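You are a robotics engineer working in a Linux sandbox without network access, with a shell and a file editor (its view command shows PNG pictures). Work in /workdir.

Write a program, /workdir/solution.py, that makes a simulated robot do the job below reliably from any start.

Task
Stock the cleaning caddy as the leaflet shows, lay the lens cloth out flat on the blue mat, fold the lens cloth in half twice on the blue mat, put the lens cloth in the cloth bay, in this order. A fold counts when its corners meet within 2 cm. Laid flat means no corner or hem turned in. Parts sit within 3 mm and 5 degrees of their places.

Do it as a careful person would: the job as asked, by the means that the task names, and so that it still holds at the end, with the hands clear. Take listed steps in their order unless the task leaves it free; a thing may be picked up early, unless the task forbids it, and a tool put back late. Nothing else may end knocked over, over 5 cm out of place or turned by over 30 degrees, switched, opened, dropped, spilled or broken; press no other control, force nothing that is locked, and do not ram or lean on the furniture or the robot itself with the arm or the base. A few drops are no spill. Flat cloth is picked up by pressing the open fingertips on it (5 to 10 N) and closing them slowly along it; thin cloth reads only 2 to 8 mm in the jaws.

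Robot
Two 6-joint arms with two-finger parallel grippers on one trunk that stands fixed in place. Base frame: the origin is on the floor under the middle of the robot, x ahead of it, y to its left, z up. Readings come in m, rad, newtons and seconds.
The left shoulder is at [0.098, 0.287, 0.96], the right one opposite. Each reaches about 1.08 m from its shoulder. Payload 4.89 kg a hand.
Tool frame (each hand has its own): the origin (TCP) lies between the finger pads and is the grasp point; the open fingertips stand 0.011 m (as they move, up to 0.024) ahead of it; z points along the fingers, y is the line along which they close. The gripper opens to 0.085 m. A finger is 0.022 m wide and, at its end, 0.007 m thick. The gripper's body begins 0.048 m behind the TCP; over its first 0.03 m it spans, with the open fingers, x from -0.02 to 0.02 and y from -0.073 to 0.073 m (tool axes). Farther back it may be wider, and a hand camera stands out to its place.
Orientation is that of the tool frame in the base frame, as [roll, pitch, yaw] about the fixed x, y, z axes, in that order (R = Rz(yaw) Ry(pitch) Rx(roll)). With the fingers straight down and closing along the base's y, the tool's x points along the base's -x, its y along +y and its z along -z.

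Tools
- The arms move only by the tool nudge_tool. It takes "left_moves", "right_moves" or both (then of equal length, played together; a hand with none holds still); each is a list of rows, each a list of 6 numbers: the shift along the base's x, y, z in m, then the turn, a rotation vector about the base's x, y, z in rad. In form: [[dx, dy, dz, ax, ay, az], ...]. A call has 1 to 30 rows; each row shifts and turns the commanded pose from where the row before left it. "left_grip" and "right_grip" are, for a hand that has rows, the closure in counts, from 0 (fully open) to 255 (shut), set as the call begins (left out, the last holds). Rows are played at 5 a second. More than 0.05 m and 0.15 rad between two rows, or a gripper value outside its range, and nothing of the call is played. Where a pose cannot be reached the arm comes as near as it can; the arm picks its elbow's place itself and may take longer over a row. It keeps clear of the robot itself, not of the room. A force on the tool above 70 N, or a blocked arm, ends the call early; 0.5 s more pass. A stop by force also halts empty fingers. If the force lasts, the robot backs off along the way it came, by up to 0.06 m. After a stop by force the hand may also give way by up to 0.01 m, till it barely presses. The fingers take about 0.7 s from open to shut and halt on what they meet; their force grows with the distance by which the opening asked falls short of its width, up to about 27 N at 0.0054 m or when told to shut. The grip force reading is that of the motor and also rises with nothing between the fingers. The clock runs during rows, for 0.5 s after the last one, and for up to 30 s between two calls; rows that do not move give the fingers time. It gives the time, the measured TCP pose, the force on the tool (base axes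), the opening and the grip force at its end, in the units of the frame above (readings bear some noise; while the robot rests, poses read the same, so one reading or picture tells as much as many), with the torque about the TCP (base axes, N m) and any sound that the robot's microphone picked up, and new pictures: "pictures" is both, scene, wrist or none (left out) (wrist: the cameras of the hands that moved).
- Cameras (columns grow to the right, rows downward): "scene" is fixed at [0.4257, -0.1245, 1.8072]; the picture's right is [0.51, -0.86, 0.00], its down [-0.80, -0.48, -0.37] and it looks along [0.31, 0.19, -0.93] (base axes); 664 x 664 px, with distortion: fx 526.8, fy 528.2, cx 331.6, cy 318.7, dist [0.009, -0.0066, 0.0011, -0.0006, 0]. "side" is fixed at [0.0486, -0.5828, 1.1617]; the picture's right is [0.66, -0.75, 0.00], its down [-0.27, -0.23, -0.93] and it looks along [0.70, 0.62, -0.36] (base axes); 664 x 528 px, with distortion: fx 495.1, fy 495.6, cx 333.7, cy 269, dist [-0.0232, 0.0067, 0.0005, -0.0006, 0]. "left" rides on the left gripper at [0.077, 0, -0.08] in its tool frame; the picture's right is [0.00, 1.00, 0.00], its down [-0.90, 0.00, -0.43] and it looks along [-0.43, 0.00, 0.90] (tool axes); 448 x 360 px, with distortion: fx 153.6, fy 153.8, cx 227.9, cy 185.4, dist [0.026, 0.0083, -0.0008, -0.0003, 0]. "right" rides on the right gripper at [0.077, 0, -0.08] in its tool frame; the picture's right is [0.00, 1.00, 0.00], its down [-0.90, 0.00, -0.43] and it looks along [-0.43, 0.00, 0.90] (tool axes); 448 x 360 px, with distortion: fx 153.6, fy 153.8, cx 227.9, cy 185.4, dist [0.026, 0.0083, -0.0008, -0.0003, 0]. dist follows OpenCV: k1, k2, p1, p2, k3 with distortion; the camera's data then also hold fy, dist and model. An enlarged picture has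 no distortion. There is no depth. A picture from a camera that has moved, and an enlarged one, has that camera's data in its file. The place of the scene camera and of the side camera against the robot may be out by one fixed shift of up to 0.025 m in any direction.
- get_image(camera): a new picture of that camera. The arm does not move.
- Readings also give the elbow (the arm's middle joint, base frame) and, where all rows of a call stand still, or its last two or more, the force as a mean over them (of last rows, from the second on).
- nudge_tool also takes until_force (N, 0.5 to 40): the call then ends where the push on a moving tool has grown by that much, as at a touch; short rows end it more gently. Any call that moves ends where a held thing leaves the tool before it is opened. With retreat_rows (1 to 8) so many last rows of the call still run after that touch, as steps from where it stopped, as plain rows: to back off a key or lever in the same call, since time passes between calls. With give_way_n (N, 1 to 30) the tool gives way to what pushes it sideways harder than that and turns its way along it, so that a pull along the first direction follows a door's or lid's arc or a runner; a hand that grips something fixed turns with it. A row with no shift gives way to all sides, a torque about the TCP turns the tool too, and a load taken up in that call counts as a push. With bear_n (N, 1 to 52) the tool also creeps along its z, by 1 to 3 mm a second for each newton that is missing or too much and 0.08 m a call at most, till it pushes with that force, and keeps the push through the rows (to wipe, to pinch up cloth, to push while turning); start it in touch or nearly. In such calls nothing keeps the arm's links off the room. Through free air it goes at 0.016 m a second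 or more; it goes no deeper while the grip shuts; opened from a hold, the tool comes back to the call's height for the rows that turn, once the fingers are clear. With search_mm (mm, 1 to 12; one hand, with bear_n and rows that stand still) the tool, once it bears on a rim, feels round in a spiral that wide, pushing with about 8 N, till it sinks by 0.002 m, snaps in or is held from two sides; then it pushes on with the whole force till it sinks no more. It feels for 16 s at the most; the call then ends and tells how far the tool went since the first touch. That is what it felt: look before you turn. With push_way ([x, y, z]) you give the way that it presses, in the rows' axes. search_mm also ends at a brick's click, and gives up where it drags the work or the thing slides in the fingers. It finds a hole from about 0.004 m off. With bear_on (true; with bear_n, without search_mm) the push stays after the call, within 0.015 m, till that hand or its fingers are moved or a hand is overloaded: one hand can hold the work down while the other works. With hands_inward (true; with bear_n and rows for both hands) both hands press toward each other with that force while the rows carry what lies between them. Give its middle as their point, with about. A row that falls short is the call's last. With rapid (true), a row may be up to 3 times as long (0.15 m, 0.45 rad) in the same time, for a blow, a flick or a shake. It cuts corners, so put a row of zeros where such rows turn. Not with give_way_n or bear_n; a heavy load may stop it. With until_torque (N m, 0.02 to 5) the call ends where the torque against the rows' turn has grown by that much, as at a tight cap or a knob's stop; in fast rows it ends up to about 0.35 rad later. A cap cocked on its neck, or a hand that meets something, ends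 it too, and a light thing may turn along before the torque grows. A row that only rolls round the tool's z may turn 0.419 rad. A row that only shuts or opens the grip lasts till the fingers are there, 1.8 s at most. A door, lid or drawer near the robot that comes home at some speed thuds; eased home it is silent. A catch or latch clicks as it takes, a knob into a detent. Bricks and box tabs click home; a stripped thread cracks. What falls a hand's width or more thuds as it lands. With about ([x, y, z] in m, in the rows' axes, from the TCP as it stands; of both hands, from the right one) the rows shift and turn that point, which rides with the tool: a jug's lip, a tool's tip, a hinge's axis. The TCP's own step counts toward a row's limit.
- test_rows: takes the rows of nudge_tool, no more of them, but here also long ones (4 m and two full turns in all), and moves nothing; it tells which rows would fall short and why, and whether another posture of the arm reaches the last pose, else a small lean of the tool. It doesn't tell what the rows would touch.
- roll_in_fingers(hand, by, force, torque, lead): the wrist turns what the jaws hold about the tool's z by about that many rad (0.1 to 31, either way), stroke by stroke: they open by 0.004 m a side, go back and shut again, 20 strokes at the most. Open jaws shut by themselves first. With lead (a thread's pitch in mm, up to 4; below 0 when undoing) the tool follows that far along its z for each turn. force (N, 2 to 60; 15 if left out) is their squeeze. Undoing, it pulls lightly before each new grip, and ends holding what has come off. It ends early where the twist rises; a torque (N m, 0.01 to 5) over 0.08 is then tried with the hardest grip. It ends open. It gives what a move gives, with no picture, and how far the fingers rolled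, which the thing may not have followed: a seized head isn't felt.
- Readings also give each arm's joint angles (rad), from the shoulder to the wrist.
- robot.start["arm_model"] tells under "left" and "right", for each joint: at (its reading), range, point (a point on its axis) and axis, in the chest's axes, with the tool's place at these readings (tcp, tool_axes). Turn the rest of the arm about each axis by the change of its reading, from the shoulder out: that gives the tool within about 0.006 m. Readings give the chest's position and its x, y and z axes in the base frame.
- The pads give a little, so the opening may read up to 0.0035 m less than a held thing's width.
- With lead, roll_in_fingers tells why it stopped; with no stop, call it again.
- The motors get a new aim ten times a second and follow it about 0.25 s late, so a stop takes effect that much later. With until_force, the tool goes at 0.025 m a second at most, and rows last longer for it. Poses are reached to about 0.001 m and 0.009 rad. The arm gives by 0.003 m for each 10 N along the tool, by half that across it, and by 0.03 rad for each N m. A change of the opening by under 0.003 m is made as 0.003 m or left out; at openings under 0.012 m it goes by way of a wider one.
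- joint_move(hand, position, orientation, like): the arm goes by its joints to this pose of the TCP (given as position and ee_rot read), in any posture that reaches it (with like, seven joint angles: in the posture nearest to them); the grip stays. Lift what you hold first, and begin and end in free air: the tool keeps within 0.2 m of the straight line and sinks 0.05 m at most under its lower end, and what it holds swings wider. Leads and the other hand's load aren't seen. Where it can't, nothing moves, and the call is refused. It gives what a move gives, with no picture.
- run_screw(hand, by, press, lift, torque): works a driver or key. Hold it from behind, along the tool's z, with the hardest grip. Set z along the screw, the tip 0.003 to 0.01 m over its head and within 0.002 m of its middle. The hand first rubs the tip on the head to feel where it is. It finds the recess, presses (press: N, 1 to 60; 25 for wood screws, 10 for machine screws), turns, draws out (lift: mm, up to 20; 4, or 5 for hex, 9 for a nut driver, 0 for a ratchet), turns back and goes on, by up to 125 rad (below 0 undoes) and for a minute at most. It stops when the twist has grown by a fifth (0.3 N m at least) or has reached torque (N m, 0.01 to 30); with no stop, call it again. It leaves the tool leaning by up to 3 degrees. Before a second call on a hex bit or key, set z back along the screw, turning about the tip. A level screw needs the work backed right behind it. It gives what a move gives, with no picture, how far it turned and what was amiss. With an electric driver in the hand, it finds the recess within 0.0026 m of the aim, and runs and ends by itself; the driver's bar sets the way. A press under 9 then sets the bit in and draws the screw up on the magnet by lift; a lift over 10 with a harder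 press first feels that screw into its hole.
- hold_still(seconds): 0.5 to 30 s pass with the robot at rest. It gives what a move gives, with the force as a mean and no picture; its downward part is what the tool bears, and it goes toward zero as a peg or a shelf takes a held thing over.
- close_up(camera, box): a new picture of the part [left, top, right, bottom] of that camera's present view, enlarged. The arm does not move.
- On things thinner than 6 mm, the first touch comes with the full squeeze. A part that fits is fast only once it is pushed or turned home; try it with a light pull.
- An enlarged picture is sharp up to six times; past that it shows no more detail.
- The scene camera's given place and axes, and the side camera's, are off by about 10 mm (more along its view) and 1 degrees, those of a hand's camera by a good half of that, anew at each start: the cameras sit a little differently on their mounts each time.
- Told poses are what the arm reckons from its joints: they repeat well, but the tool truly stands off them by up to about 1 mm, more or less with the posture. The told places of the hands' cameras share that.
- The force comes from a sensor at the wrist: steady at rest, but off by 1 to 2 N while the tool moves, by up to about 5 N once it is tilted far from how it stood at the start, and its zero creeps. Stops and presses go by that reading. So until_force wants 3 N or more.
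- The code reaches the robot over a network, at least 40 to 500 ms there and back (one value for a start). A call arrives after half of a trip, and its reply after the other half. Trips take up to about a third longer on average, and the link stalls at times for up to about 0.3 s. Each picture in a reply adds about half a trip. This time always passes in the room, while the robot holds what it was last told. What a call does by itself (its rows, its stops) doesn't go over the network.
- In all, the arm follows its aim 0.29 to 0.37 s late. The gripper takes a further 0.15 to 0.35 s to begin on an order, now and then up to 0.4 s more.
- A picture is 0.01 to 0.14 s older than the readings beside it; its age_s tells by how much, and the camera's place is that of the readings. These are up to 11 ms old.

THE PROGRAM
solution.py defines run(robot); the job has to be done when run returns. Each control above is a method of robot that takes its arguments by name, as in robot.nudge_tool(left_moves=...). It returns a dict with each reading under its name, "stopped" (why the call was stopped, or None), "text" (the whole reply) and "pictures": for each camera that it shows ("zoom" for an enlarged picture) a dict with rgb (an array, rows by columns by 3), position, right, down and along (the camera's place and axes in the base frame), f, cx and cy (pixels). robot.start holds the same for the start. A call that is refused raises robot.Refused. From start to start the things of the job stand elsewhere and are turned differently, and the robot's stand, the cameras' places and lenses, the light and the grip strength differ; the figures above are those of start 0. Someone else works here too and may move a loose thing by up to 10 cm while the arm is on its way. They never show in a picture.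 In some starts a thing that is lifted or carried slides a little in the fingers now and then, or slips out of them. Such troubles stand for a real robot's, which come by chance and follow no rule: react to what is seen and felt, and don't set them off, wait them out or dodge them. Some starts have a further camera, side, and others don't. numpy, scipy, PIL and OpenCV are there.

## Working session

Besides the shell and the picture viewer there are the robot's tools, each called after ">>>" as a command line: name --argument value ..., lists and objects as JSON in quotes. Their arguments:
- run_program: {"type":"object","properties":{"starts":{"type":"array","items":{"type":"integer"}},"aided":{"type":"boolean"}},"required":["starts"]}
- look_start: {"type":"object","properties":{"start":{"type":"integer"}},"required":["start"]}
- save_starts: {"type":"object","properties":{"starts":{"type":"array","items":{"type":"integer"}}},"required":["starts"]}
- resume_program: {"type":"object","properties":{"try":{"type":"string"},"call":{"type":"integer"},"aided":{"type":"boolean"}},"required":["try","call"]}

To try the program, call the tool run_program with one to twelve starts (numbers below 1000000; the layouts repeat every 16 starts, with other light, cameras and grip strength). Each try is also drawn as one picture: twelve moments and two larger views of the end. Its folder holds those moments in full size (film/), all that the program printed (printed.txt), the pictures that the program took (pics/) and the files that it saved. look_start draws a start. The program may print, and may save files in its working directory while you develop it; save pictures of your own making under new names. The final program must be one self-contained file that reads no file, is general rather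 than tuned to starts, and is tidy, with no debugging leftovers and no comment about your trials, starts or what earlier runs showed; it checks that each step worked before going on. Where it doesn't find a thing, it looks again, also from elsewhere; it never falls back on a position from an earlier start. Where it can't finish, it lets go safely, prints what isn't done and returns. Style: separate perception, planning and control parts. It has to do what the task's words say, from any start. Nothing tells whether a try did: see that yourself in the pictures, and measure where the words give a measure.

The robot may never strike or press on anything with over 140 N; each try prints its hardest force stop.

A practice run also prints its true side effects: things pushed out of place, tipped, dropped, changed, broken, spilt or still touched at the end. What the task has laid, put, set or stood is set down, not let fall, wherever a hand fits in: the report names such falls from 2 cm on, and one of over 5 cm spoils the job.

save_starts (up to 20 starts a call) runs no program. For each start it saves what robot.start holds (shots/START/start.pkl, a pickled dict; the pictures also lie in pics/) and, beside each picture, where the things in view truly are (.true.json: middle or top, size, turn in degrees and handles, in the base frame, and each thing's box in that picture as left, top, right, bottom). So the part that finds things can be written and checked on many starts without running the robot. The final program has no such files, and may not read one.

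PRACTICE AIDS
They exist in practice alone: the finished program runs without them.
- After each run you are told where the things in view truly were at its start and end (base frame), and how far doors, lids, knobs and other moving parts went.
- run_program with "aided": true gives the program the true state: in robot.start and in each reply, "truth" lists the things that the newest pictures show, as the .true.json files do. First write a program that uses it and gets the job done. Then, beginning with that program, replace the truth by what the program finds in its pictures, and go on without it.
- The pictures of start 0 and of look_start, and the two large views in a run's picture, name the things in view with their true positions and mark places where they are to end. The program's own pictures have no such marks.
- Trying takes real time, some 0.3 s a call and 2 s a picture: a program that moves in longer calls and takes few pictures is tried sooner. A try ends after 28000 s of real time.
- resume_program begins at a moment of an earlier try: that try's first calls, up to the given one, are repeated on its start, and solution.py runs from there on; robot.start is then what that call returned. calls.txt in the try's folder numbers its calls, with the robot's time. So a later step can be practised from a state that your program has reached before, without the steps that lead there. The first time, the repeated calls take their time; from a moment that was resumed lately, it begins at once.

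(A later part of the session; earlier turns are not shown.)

```bash
cd /workdir && cat src/a_head.py src/b_things.py src/c_geom.py src/m_arm.py src/s_control.py
```

```text
"""Stock the cleaning caddy, lay the lens cloth flat, fold it twice and put it in the cloth bay.

The file has five parts: the things of the job, geometry, perception, planning, and control with the job's steps.
"""
from dataclasses import dataclass, field, replace
from functools import cache, cached_property, partial
from itertools import combinations, product

import cv2
import numpy as np
from scipy.ndimage import maximum_filter1d, uniform_filter1d
from scipy.optimize import least_squares
from scipy.sparse import csgraph, csr_matrix
from scipy.spatial.transform import Rotation

# ---------------------------------------------------------------- the robot and the things of the job

HANDS = ("left", "right")
SIDE = {"left": 1, "right": -1}
UPPER_ARM, FOREARM = 0.425, 0.392
STROKE = 0.085          # the widest opening of the jaws
FINGER = 0.022          # a finger's width
TIP = 0.023             # the shut fingertips, ahead of the TCP
PAD_END = 0.0095        # the end of an open pad's face, ahead of the TCP
MOUNT_ERROR = {"scene": [0.015, 0.015, 0.02] + [0.015] * 3,
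               "left": [0.005] * 3 + [0.008] * 3,
               "right": [0.005] * 3 + [0.008] * 3}

BENCH_HEIGHT = 0.74     # a first guess; the height that counts is measured
MAT = 0.38
MAT_THICKNESS = 0.002
LEAFLET = [(x, y, 0.3) for x in (0.235, 0.4) for y in (-0.3, 0.3)]    # its room behind the mat
CLOTH = 0.30
CLOTH_THICKNESS = 0.0025

CADDY = (0.20, 0.33)    # its own y runs from the cloth bay to the wells
CADDY_HEIGHT = 0.030
BAY = (0.192, 0.1895)
BAY_MIDDLE = -0.0663
BAY_FLOOR = 0.004
WELL_DEPTH = 0.025


@dataclass(frozen=True)
class Kind:
    """A part for the caddy. Its shape is a stack of convex pieces, each a colour and rings of (height, radius)."""
    name: str
    well: tuple             # its place in the caddy's frame, as the leaflet shows it
    pieces: tuple
    grip_height: float      # of the fingertips over its foot
    grip_width: float
    length: float = 0.0     # of a box, along its own y; the radii are then half its thickness

    @property
    def height(self):
        return self.pieces[-1][1][-1][0]

    @property
    def radius(self):
        return max(radius for _, rings in self.pieces for _, radius in rings)


def bottle(colour):
    return ((colour, ((0, 0.018), (0.029, 0.018))), ("white", ((0.029, 0.018), (0.060, 0.018))),
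            (colour, ((0.060, 0.018), (0.064, 0.018), (0.075, 0.010))), ("white", ((0.075, 0.010), (0.091, 0.0097))))


KINDS = (   # in the leaflet's order
    Kind("air blower", (0.064, 0.131), (
        ("red", ((0.006, 0.018), (0.015, 0.022), (0.028, 0.024), (0.048, 0.024), (0.060, 0.0225), (0.074, 0.0155),
                 (0.0835, 0.006))), ("black", ((0.0835, 0.004), (0.122, 0.0015)))), 0.086, 0.007),
    Kind("rinse bottle", (0.0, 0.133), bottle("white"), 0.036, 0.036),
    Kind("lens cleaner bottle", (-0.066, 0.133), bottle("blue"), 0.036, 0.036),
    Kind("loupe", (0.028, 0.071), (
        ("black", ((0, 0.021), (0.030, 0.021), (0.038, 0.016))), ("black", ((0.038, 0.016), (0.0545, 0.0158))),
        ("glass", ((0.0545, 0.0115), (0.055, 0.0115)))), 0.036, 0.032),
    Kind("lens brush", (-0.024, 0.071), (
        ("orange", ((0, 0.012), (0.051, 0.012), (0.060, 0.009))), ("metal", ((0.060, 0.009), (0.070, 0.009))),
        ("grey", ((0.070, 0.009), (0.088, 0.012), (0.094, 0.0105)))), 0.034, 0.024),
    Kind("swab tube", (-0.072, 0.071), (
        ("green", ((0, 0.015), (0.030, 0.015))), ("white", ((0.030, 0.015), (0.062, 0.015))),
        ("green", ((0.062, 0.015), (0.070, 0.015))), ("white", ((0.070, 0.0155), (0.084, 0.0153)))), 0.046, 0.031),
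    Kind("lens tissue pack", (0.0783, 0.0645), (("purple", ((0, 0.011), (0.072, 0.011))),), 0.040, 0.022, 0.056),
)


# ---------------------------------------------------------------- geometry

AHEAD, LEFT, UP = np.eye(3)


def turn(vector):
    return Rotation.from_rotvec(np.asarray(vector, float)).as_matrix()


def about_z(angle):
    c, s = np.cos(angle), np.sin(angle)
    return np.array([[c, -s, 0.0], [s, c, 0.0], [0.0, 0.0, 1.0]])


def heading(angle):
    return np.array([np.cos(angle), np.sin(angle), 0.0])


def bearing(vector):
    return np.arctan2(vector[1], vector[0])


def wrap(angle, half=np.pi):
    return (angle + half) % (2 * half) - half


def norm(vector):
    return np.linalg.norm(vector, axis=-1)


def unit(vector):
    vector = np.asarray(vector, float)
    return vector / np.maximum(norm(vector), 1e-12)[..., None]


def at(point, z):
    """The point's x and y at height z."""
    return np.array([point[0], point[1], z])


def placed(points, pose, z=0.0):
    """Points of a thing's own frame in the base frame; pose is (x, y, yaw)."""
    return np.asarray(points, float) @ about_z(pose[2]).T + [pose[0], pose[1], z]


def local(points, pose, z=0.0):
    return (np.asarray(points, float) - [pose[0], pose[1], z]) @ about_z(pose[2])


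def circle(x, y, radius, z, count):
    angles = np.arange(count) * 2 * np.pi / count
    return np.column_stack([x + radius * np.cos(angles), y + radius * np.sin(angles), np.full(count, z)])


def rectangle(x, y, size, z):
    return np.array([[x + i * size[0] / 2, y + j * size[1] / 2, z] for i, j in ((-1, -1), (1, -1), (1, 1), (-1, 1))])


def along_outline(corners, step):
    """Points spread along a closed polygon, and its direction at each."""
    points, directions = [], []
    for a, b in zip(corners, np.roll(corners, -1, axis=0)):
        count = max(1, int(round(norm(b - a) / step)))
        points.append(a + np.outer((np.arange(count) + 0.5) / count, b - a))
        directions.append(np.tile(unit(b - a), (count, 1)))
    return np.vstack(points), np.vstack(directions)


# ---------------------------------------------------------------- planning: poses and reach

FINGERS_DOWN = np.diag([-1.0, 1.0, -1.0])


@dataclass
class Pose:
    """A hand's pose: fingers down, turned by yaw (0: closing along y, camera toward the robot), then leant."""
    position: np.ndarray
    yaw: float
    lean: np.ndarray = field(default_factory=lambda: np.zeros(3))

    @property
    def axes(self):
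        return turn(self.lean) @ about_z(self.yaw) @ FINGERS_DOWN

    @property
    def tip(self):
        return self.position + TIP * self.axes[:, 2]

    def shifted(self, shift):
        return Pose(self.position + shift, self.yaw, self.lean)

    def raised(self, height):
        return self.shifted(UP * height)

    def toward(self, other, share):
        return Pose(self.position + share * (other.position - self.position),
                    self.yaw + share * (other.yaw - self.yaw), self.lean + share * (other.lean - self.lean))


def leaning(direction, angle):
    """The lean that tips the hand's body toward a direction."""
    return np.cross(UP, unit(direction)) * angle


def arm_root(hand):
    return np.array([0.06, 0.42 * SIDE[hand], 0.96])


def arm_bearing(hand, point):
    """The direction of the arm's plane when its wrist stands over the point."""
    way = (np.asarray(point)[:2] - arm_root(hand)[:2])
    return bearing(way) + SIDE[hand] * np.arcsin(min(1.0, 0.134 / norm(way)))


def usable_yaw(hand, point, yaw):
    """The same turn of the hand, counted from the middle of the wrist's range."""
    middle = arm_bearing(hand, point)
    return middle + wrap(yaw - middle)


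def wrist_joints(hand, pose):
    """The forearm's end, the two wrist joints after it, and the direction of the arm's plane."""
    fingers = pose.axes[:, 2]
    second = pose.position - 0.242 * fingers
    plane = heading(arm_bearing(hand, second))
    across = np.cross(UP, plane)
    first = second - 0.1 * unit(np.cross(fingers, across))
    return first + 0.134 * SIDE[hand] * across, first, second, plane


def stretch(hand, pose):
    """How far the arm is stretched in a pose: 1 with a straight elbow."""
    return norm(wrist_joints(hand, pose)[0] - arm_root(hand)) / (UPPER_ARM + FOREARM)


def arm_balls(hand, pose):
    """Middles and radii of balls that fill the arm from the elbow to the fingers."""
    end, first, second, plane = wrist_joints(hand, pose)
    way = end - arm_root(hand)
    length = norm(way)
    along = min(UPPER_ARM, (UPPER_ARM ** 2 - FOREARM ** 2 + length ** 2) / (2 * length))
    elbow = arm_root(hand) + unit(way) * along + np.cross(unit(way), np.cross(UP, plane)) * np.sqrt(UPPER_ARM ** 2 - along ** 2)
    x, y, z = pose.axes.T
    links = ((elbow, end, 0.05), (end, first + 0.1 * (first - end), 0.05), (first, second + 0.2 * (second - first), 0.05),
             (second, pose.position - 0.1 * z, 0.045), (pose.position - 0.07 * z - 0.05 * y, pose.position - 0.07 * z + 0.05 * y, 0.025),
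             (pose.position - 0.08 * z, pose.position - 0.08 * z + 0.08 * x, 0.03))
    return np.vstack([np.linspace(a, b, 6) for a, b, _ in links]), np.repeat([radius for _, _, radius in links], 6)


def arms_apart(poses):
    """The gap between the two arms in these poses."""
    (left, left_radii), (right, right_radii) = (arm_balls(hand, poses[hand]) for hand in HANDS)
    return (norm(left[:, None] - right) - left_radii[:, None] - right_radii).min()


def order_of_going(starts, goals):
    """Which hands go at a time, so that the arms keep clear of each other on the way to their goals."""
    def merit(order):
        poses, gaps = dict(starts), [0.01]
        for hands in order:
            gaps += [arms_apart({**poses, **{hand: starts[hand].toward(goals[hand], share) for hand in hands}})
                     for share in np.linspace(0.05, 0.95, 19)]
            poses.update({hand: goals[hand] for hand in hands})
        return min(gaps) - 0.001 * len(order)

    singly = [(hand,) for hand in goals]
    return max(([tuple(goals)], singly, singly[::-1]), key=merit)


def overwound(hand, pose):
    """How far a pose's yaw lies beyond the wrist's range."""
    roll = pose.yaw - bearing(wrist_joints(hand, pose)[3])
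    return roll - np.clip(roll, -2.98, 2.98)


def in_reach(hand, pose):
    return stretch(hand, pose) < 0.975 and not overwound(hand, pose)


def tips_at(hand, tip, yaw, lean=(0.0, 0.0, 0.0), level=False):
    """The pose with the shut fingertips at a point, leant back only as far as the arm's reach demands.

    With `level` the added lean keeps both fingertips at one height.
    """
    back = arm_bearing(hand, tip)
    if level:
        back += wrap(yaw - back, np.pi / 2)
    for angle in np.arange(0, 1.45, 0.02):
        pose = Pose(np.asarray(tip, float), yaw, np.asarray(lean, float) + leaning(-heading(back), angle))
        pose = pose.shifted(-TIP * pose.axes[:, 2])
        if stretch(hand, pose) < 0.975:
            break
    return pose


def tip_setback(opening):
    """How far the fingertips stand behind their shut place at this opening."""
    return 0.011 * (opening / STROKE) ** 2.7


def parked(hand):
    return Pose(np.array([0.42, 0.5 * SIDE[hand], 1.05]), 0.0)


# ---------------------------------------------------------------- control: hands and cameras

class Trouble(Exception):
    """A step that did not work and cannot be put right."""


class Body:
    """The robot's hands and cameras, with their newest readings."""

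    def __init__(self, robot):
        self.robot = robot
        self.readings = dict(robot.start)
        self.mounts = {camera: np.zeros(6) for camera in MOUNT_ERROR}
        self.first_views = {camera: self.view(camera) for camera in self.mounts}

    def note(self, reply):
        self.readings.update({key: value for key, value in reply.items() if key.startswith(HANDS)})
        return reply

    def state(self, hand):
        axes = Rotation.from_euler("xyz", self.readings[hand + "_ee_rot"]).as_matrix()
        return HandState(np.array(self.readings[hand + "_position"], float), axes, self.opening(hand))

    def pose(self, hand):
        state = self.state(hand)
        across = np.cross(-UP, state.axes[:, 2])
        lean = unit(across) * np.arctan2(norm(across), -state.axes[2, 2])
        yaw = bearing(-(turn(-lean) @ state.axes)[:, 0])
        return Pose(state.position, usable_yaw(hand, state.position, yaw), lean)

    def tip(self, hand):
        return self.pose(hand).tip

    def opening(self, hand):
        return self.readings[hand + "_opening"]

    def force(self, hand):
        return np.array(self.readings[hand + "_force"], float)

    def view(self, camera, point=None, radius=None):
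        """A new picture; with a point, an enlarged one of what lies within the radius round it."""
        hand = self.state(camera) if camera in HANDS else None
        if point is None:
            picture = self.robot.get_image(camera=camera)["pictures"][camera]
        else:
            first = self.first_views[camera]
            if hand:
                point = first.hand.position + first.hand.axes @ hand.axes.T @ (point - hand.position)
            picture = self.robot.close_up(camera=camera, box=first.box(point, radius))["pictures"]["zoom"]
        return View(picture, self.mounts[camera], hand)

    def play(self, rows, openings=None, **options):
        """Play rows for one hand or both; gives the reason if they were stopped."""
        grips = {hand + "_grip": int(np.clip(round(255 * (1 - opening / STROKE)), 0, 255))
                 for hand, opening in (openings or {}).items()}
        for first in range(0, max(map(len, rows.values())), 30):
            moves = {hand + "_moves": np.asarray(part[first:first + 30], float).tolist() for hand, part in rows.items()}
            reply = self.note(self.robot.nudge_tool(**moves, **grips, **options))
            if reply["stopped"]:
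                return reply["stopped"]
        return None

    def rows_for(self, ways, step, spin):
        """Rows that take each hand through its list of poses, the hands in time with each other."""
        rows = {hand: [] for hand in ways}
        now = {hand: self.pose(hand) for hand in ways}
        for poses in zip(*ways.values()):
            goal = dict(zip(ways, poses))
            count = int(max(max(norm(goal[h].position - now[h].position) / step,
                                np.hypot(goal[h].yaw - now[h].yaw, norm(goal[h].lean - now[h].lean)) / spin)
                            for h in ways)) + 1
            for hand in ways:
                between = [now[hand].toward(goal[hand], k / count) for k in range(count + 1)]
                rows[hand] += [np.r_[b.position - a.position, Rotation.from_matrix(b.axes @ a.axes.T).as_rotvec()]
                               for a, b in zip(between, between[1:])]
            now = goal
        return rows

    def move(self, ways, openings=None, step=0.045, spin=0.14, rest=0, **options):
        """Take the hands through their poses; gives the reason if they did not get there."""
        rows = self.rows_for(ways, step, spin)
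        stopped = self.play({hand: part + [np.zeros(6)] * rest for hand, part in rows.items()}, openings, **options)
        if not stopped and any(norm(self.pose(hand).position - ways[hand][-1].position) > 0.015 for hand in ways):
            return "the arm fell short"
        return stopped

    def shift(self, shifts, count, openings=None, **options):
        rows = {hand: [np.r_[np.asarray(shift, float) / count, 0, 0, 0]] * count for hand, shift in shifts.items()}
        return self.play(rows, openings, **options)

    def stay(self, hands, count=1, openings=None, **options):
        return self.shift({hand: np.zeros(3) for hand in hands}, count, openings, **options)

    def jaws(self, openings):
        return self.stay(openings, 1, openings)

    def travel(self, goals, openings=None):
        """Take the hands straight to their goals, one after the other if they would meet."""
        for hands in order_of_going({hand: self.pose(hand) for hand in HANDS}, goals):
            stopped = self.move({hand: [goals[hand]] for hand in hands}, openings and {hand: openings[hand] for hand in hands})
            if stopped:
                return stopped
        return None

    def park(self, hands=HANDS):
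        """Up, and back to where the arms hide nothing from the scene camera."""
        low = {hand: self.pose(hand) for hand in hands if self.tip(hand)[2] < 0.9}
        if low:
            self.move({hand: [tips_at(hand, at(now.tip, 0.92), now.yaw, now.lean)] for hand, now in low.items()})
        return self.travel({hand: parked(hand) for hand in hands})
```

```bash
cd /workdir && cat src/t_stock.py
```

```text
# ---------------------------------------------------------------- the job: getting to know the bench

DOWN = [0.0, 0.0, -1.0]


class Bench:
    """What is known of the things on the bench, and the looks that bring it up to date."""

    def __init__(self, body):
        self.body = body
        self.mat = None
        self.edge = None
        self.caddy = None
        self.loose = {}
        self.stocked = []
        self.fallen = set()
        self.heap = np.zeros((0, 3))

    @property
    def height(self):
        return self.mat[3] - MAT_THICKNESS

    def point(self, x, y, z=0.0):
        """A point given from the middle of the mat."""
        return placed([x, y, z], self.mat, self.mat[3])

    def on_bench(self, point):
        x, y, _ = local(point, self.mat)
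        return -0.25 < x < 0.3 and abs(y) < 0.8

    def caddy_at(self, pose, slack):
        return norm((self.caddy.pose - pose)[:2]) < slack and abs(wrap(self.caddy.pose[2] - pose[2])) < 5 * slack

    def obstacles(self, without=None):
        parts = [*self.loose.values(), *map(self.caddy.seated, self.stocked)]
        return [part for part in parts if part.kind is not without]

    def floor(self, point):
        """The height of the bench or the mat at a point."""
        return self.mat[3] if abs(local(point, self.mat)[:2]).max() < MAT / 2 else self.height

    def relief(self, without=None):
        shapes = [points for part in self.obstacles(without) for _, points in part.pieces()]
        shapes += [placed(rectangle(0, 0, (MAT, MAT), 0), self.mat, self.mat[3]), placed(LEAFLET, self.mat, self.height),
                   placed(rectangle(0, 0, CADDY, 0), self.caddy.pose, self.caddy.top), self.heap]
        return Relief(self.mat, filter(len, shapes))

    def free_spots(self, near, relief):
        """Level places with room round them, the nearest to a point first."""
        spots = [self.point(x, y) for x in np.arange(-0.1, 0.11, 0.025) for y in np.arange(-0.1, 0.56, 0.025)
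                 if abs(y - MAT / 2) > 0.03]
        spots = [at(spot, self.floor(spot)) for spot in spots
                 if relief.lack(np.vstack([circle(*spot[:2], radius, spot[2] + 0.003, 24) for radius in (0.02, 0.045, 0.07)])) < 0]
        return sorted(spots, key=lambda spot: norm(spot - near))

    def measure(self):
        """Find the mat, and from it and the fingers how the cameras truly sit."""
        body = self.body
        for _ in range(3):
            body.park()
            self.mat = find_mat(body.view("scene"))
            if self.mat is None:
                continue
            views = [body.view("scene", self.point(0, 0), 0.3)]
            for x, y, z, yaw in ((-0.12, 0.22, 0.26, -1.4), (-0.1, 0.17, 0.22, 0.0), (-0.1, 0.14, 0.22, 1.4)):
                body.move({hand: [Pose(self.point(x, SIDE[hand] * y, z), SIDE[hand] * yaw)] for hand in HANDS},
                          {hand: STROKE for hand in HANDS}, rest=1)
                views += [body.view(hand) for hand in HANDS]
            if calibrate(views, self.mat, body.mounts) > 0.12:
                self.edge = find_bench_edge(views[0], self.mat); log('edge',self.edge)
                return
        raise Trouble("the blue mat was not found")

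    def look_for_caddy(self):
        body = self.body
        body.park()
        for attempt in range(3):
            rough = search_caddy(body.view("scene"), self.point(0, -0.25), (0.22, 0.45), self.mat[3] + CADDY_HEIGHT - 0.001, self.stocked)
            caddy = fit_caddy(rough, body.view("scene", rough.point(0, 0), 0.22), 0.004, self.stocked)
            if caddy.score > 0.7:
                self.caddy = caddy
                return
            view = self.look_down("right", self.point(-0.1, -0.2 * attempt))
            caddy = search_caddy(view, self.point(0, -0.25), (0.22, 0.45), rough.top, self.stocked)
            body.park()
            if caddy.score > 0.6:
                self.caddy = caddy
                return
        raise Trouble("the caddy was not found")

    def look_down(self, hand, point, yaw=np.pi * 0.9):
        """A hand's picture of the bench round a point, from high above it."""
        self.body.move({hand: [tips_at(hand, at(point, self.height + 0.25), SIDE[hand] * -yaw)]}, {hand: STROKE}, rest=1)
        return self.body.view(hand)

    def check_caddy(self, view):
        """Bring the caddy's pose up to date from a hand's view; tells whether it was seen."""
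        caddy = fit_caddy(self.caddy, view, 0.008, self.stocked)
        if caddy.score < 0.45:
            caddy = search_caddy(view, self.caddy.pose, (0.13, 0.13), self.caddy.top, self.stocked)
        if caddy.score >= 0.45:
            self.caddy = caddy
        return caddy.score >= 0.45

    def look_for_parts(self):
        """Find all parts that are not in their wells: by the scene camera, then from the hand."""
        body = self.body
        body.park()
        self.loose = {}
        for look in (lambda: body.view("scene", self.point(-0.02, 0.4), 0.3),
                     lambda: body.view("scene", self.point(0, 0), 0.3),
                     lambda: self.look_down("left", self.point(-0.1, 0.15)),
                     lambda: self.look_down("left", self.point(-0.1, 0.45)),
                     lambda: self.look_down("left", self.point(0.0, 0.3), 0.0)):
            view = look()
            self.find_parts([kind for kind in KINDS if kind not in self.stocked and kind not in self.loose], view)
            if len(self.loose) + len(self.stocked) == len(KINDS):
                return

    def find_parts(self, kinds, view):
        """Search a view for parts, the plainest first, each keeping the others off its place."""
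        for kind in sorted(kinds, key=lambda kind: (kind in self.fallen, sum(colour == "white" for colour, _ in kind.pieces))):
            others = self.obstacles(kind)

            def free(spot, in_caddy):
                return (self.on_bench(spot) and (caddy_gap(self.caddy.pose, spot[None]) < 0) == in_caddy
                        and all(part.distance(at(spot, part.middle[2])) > 0.008 for part in others))

            ways = [(self.height, False, False)]
            if kind in self.fallen:
                ways += [(self.height, False, True), *product((self.caddy.top, self.caddy.top - WELL_DEPTH), [True], (False, True))]
            parts = [search(kind, view, floor, partial(free, in_caddy=in_caddy), lying) for floor, in_caddy, lying in ways]
            part = min(filter(None, parts), key=worst_last, default=None)
            if part and part.score > SURE:
                beside = caddy_gap(self.caddy.pose, part.middle[None]) > 0
                self.loose[kind] = replace(part, foot=part.foot + UP * beside * (self.floor(part.middle) - self.height))
                err(self.loose[kind],'found')

    def look_for_heap(self):
        view = self.body.view("scene")
        outlines = blobs(view.likeness("yellow") > 0.6, 300)
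        if outlines:
            self.heap = view.on_plane(outlines[0], self.height + 0.008) + UP * 0.008


# ---------------------------------------------------------------- the job: stocking the caddy

def at_height(pose, z):
    return pose.raised(z - pose.position[2])


def move_caddy(body, bench, goal, slack):
    """Take the caddy with the right hand and bring it to a pose: the empty one is lifted, the full one is drawn."""
    def plan():
        found = plan_drag("right", bench.caddy, caddy_route(bench.caddy.pose, goal, bench.mat), bench.stocked, bench.obstacles())
        if found is None:
            raise Trouble("no grip on the caddy is free")
        return found

    for _ in range(8):
        before = bench.caddy
        if bench.caddy_at(goal, slack):
            return
        (first, *_), _, opening = plan()
        body.move({"right": [tips_at("right", first.tip + UP * 0.13, first.yaw, first.lean)]}, {"right": opening}, rest=1)
        if bench.check_caddy(body.view("right")) and norm((bench.caddy.pose - before.pose)[:2]) < 0.01:
            poses, width, opening = plan()
            body.move({"right": [poses[0].raised(0.03)]}, {"right": opening}, step=0.03)
            if not body.move({"right": poses[:1]}, until_force=8):
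                body.jaws({"right": 0.0})
                if abs(body.opening("right") - width) < 0.005:
                    lift = 0.012 if not bench.stocked else 0.001 if bench.floor(before.point(0, 0)) > bench.height else 0.006
                    body.move({"right": [poses[0].raised(lift)]}, step=0.006)
                    log('lifted',body.force('right'),body.readings['right_wrist_torque'],CLOCK)
                    body.move({"right": [pose.raised(lift) for pose in poses[1:]]}, step=0.032, spin=0.13, until_force=20)
                    log('dragged',body.force('right'),body.readings['right_wrist_torque'],body.opening('right'),CLOCK)
                    body.move({"right": [at_height(body.pose("right"), poses[0].position[2] + 0.001)]}, until_force=9)
                body.jaws({"right": opening})
            body.move({"right": [body.pose("right").raised(0.03)]})
        bench.look_for_caddy()
        cad(bench,'after drag',goal)
    raise Trouble("the caddy could not be brought to its place")


class Grasp:
    """A part in the left hand, watched by that hand's camera."""

    def __init__(self, body, part):
        self.body, self.kind = body, part.kind
        state = body.state("left")
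        self.part = replace(part, foot=part.foot - state.axes[:, 1] * part.in_frame(state).middle[1])
        self.held = self.part.in_frame(state)
        self.first_view = self.look()

    def look(self):
        return self.body.view("left", self.body.tip("left"), 0.07)

    def holds(self):
        """Whether the part is still in the fingers; finds how it sits there."""
        if self.body.opening("left") < 0.0015:
            return False
        self.held = slippage(self.part, self.first_view, self.look())
        err(replace(self.held.carried(self.body.state('left')),score=self.held.score),'  held %.1f deg %s'%(np.degrees(np.arccos(min(1,self.held.carried(self.body.state('left')).axes[2,2]))),(self.held.middle-self.part.in_frame(self.first_view.hand).middle).round(3)))
        return self.held.score > 0.3

    def let_go(self, play):
        """Open a little and rise clear of the part."""
        body = self.body
        body.jaws({"left": body.opening("left") + 2 * play})
        top = self.held.carried(body.state("left")).middle[2] + self.kind.height / 2
        body.move({"left": [body.pose("left").raised(max(0.03, top + 0.02 - body.tip("left")[2]))]}, step=0.03, rest=1)


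def hover_over(body, bench, pose, opening):
    """Go over all that stands on the bench to a place above a pose."""
    ceiling = max(0.1 + bench.height, *(part.middle[2] + part.kind.height / 2 for part in bench.obstacles())) + 0.025
    way = [tips_at("left", at(p.tip, max(ceiling, p.tip[2])), p.yaw, p.lean) for p in (body.pose("left"), pose)]
    return body.move({"left": way}, {"left": opening}, rest=1)


def take_part(body, bench, kind):
    """Grip a part with the left hand. Gives the grasp and the hand's turn at the well, or None if it was not there."""
    part, obstacles = bench.loose[kind], bench.obstacles(kind)
    if part.upright:
        plan = plan_transfer("left", part, bench.caddy.seated(kind), obstacles)
    else:
        plan = plan_pick_up("left", part, obstacles, bench.relief(kind))
    if plan is None:
        raise Trouble(f"the {kind.name} or its well is out of reach")
    opening = plan.width + 0.014
    hover_over(body, bench, plan.grip if part.upright else Pose(part.middle, plan.grip.yaw), opening if part.upright else STROKE)
    seen = locate(part, body.view("left", part.middle, 0.075), 0.012)
    err(seen,'seen'); log('  plan',plan.grip.yaw,pitch_of(plan.grip),plan.put_yaw,hand_clearance(plan.grip,opening,obstacles))
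    if seen.score < SURE:
        bench.fallen.add(kind)
        return None
    turning = seen.axes @ part.axes.T
    grip = Pose(seen.foot + turning @ (plan.grip.position - part.foot), plan.grip.yaw + bearing(turning[:, 0]), turning @ plan.grip.lean)
    way = [at_height(grip, body.pose("left").position[2] - 0.012), grip]
    if kind in bench.fallen:
        body.move({"left": way[:1]}, {"left": opening})
        body.move({"left": way[1:]}, until_force=6)
    else:
        body.move({"left": way}, step=0.025)
    body.jaws({"left": 0.0})
    log('  grip',body.opening('left'),plan.width,body.readings['left_finger_force'],body.force('left'),body.pose('left').position-grip.position)
    if abs(body.opening("left") - plan.width) > 0.005 or norm(body.pose("left").position - grip.position) > 0.008:
        body.jaws({"left": opening})
        body.move({"left": way[:1]}, step=0.03)
        return None
    del bench.loose[kind]
    return Grasp(body, seen), plan.put_yaw


def carry(body, bench, grasp, goal):
    """Bring the held part over the pose that `goal` gives for it, with a look at it before the caddy and at the end."""
    for _ in range(4):
        held, relief = grasp.held, bench.relief()
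        way = carry_way("left", held, body.opening("left"), body.pose("left"), goal(held), relief)
        apart = [caddy_gap(bench.caddy.pose, pose.position[None]) > 0.07 for pose in way]
        leg = way[:apart.index(False)] if apart[1] and not apart[-1] else way
        log('  way',[int(1000*(held.carried(p).middle[2]-held.kind.height/2-bench.height)) for p in leg])
        stopped = body.move({"left": leg}, step=0.03, rest=1)
        if not grasp.holds():
            return False
        if not stopped and leg is way and norm(goal(grasp.held).position - goal(held).position) < 0.01:
            return True
    return False


def set_down(body, bench, grasp):
    """Put the held part on a free place of the bench."""
    relief, now = bench.relief(), body.pose("left")
    spots = bench.free_spots(now.position, relief)

    def goal(held):
        return plan_set_down("left", held, now, spots, relief) or at_height(now, bench.height + 0.03)

    log('  set down',goal(grasp.held))
    carry(body, bench, grasp, goal)
    put_down_here(body, bench, grasp)


def put_down_here(body, bench, grasp):
    if body.opening("left") > 0.0015:
        body.move({"left": [at_height(body.pose("left"), bench.height + 0.015)]}, until_force=4)
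    grasp.let_go(0.007)
    bench.fallen.add(grasp.kind)


def put_part(body, bench, grasp, yaw):
    """Carry the held part to its well and stand it in; tells whether it went home."""
    kind = grasp.kind

    def home(held):
        turning = wrap(bench.caddy.pose[2] + np.pi / 2 - yaw, np.pi / 2) if kind.length else 0.0
        return standing_up(held, bench.caddy.seated(kind).foot, yaw + turning)

    def short():
        return body.pose("left").position[2] - home(grasp.held).position[2]

    for _ in range(2):
        if not carry(body, bench, grasp, home):
            put_down_here(body, bench, grasp)
            return False
        bench.check_caddy(body.view("left"))
        cad(bench,'  wrist')
        goal = home(grasp.held)
        if hand_clearance(goal, body.opening("left") + 0.008, bench.obstacles()) < 0:
            break
        body.move({"left": [at_height(goal, body.pose("left").position[2] - 0.005), goal.raised(WELL_DEPTH + 0.008)]}, step=0.015)
        body.move({"left": [goal.raised(-0.005)]}, until_force=6)
        log('  depth left',body.pose('left').position-goal.position,body.force('left'))
        if short() > WELL_DEPTH - 0.006:
            body.stay(["left"], 3, bear_n=8, search_mm=6, push_way=DOWN)
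            log('  searched',body.pose('left').position-goal.position,body.force('left'))
        if short() < WELL_DEPTH - 0.006:
            felt_home = abs(short()) < 0.004 and grasp.holds() and abs(short()) < 0.004
            grasp.let_go(0.004)
            seat = bench.caddy.seated(kind)
            seen = locate(seat, body.view("left", seat.middle, 0.075), 0.004)
            err(seen,'  seated %s'%felt_home)
            if seen.score > (0.25 if felt_home else 0.4):
                bench.stocked.append(kind)
                return True
            bench.fallen.add(kind)
            return False
        body.move({"left": [body.pose("left").raised(HEADROOM)]}, step=0.01)
    set_down(body, bench, grasp)
    return False


def stock_part(body, bench, kind):
    for _ in range(9):
        part = bench.loose.get(kind)
        if part and part.upright and norm(part.foot - bench.caddy.seated(kind).foot) < 0.004:
            bench.stocked.append(bench.loose.pop(kind).kind)
            return
        taken = part and take_part(body, bench, kind)
        if taken and taken[1] is None:
            set_down(body, bench, taken[0])
        elif taken and put_part(body, bench, *taken):
            return
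        elif not part:
            bench.fallen.add(kind)
        log('AGAIN',kind.name)
        bench.look_for_caddy()
        bench.look_for_parts()
    raise Trouble(f"the {kind.name} is not in its well")


def stock_caddy(body, bench):
    """Bring the caddy within the left hand's reach, stock it, and draw it off the mat."""
    bench.look_for_caddy()
    bench.look_for_heap()
    bench.look_for_parts()
    occupied = np.vstack([bench.heap] + [part.ring(0, part.kind.radius) for part in bench.loose.values()])
    move_caddy(body, bench, stocking_place(bench.mat, occupied), 0.02)
    for kind in KINDS:
        stock_part(body, bench, kind)
    bench.look_for_caddy()
    move_caddy(body, bench, np.array([*bench.point(-0.04, -0.4)[:2], bench.mat[2] - np.pi / 2]), 0.025)
```

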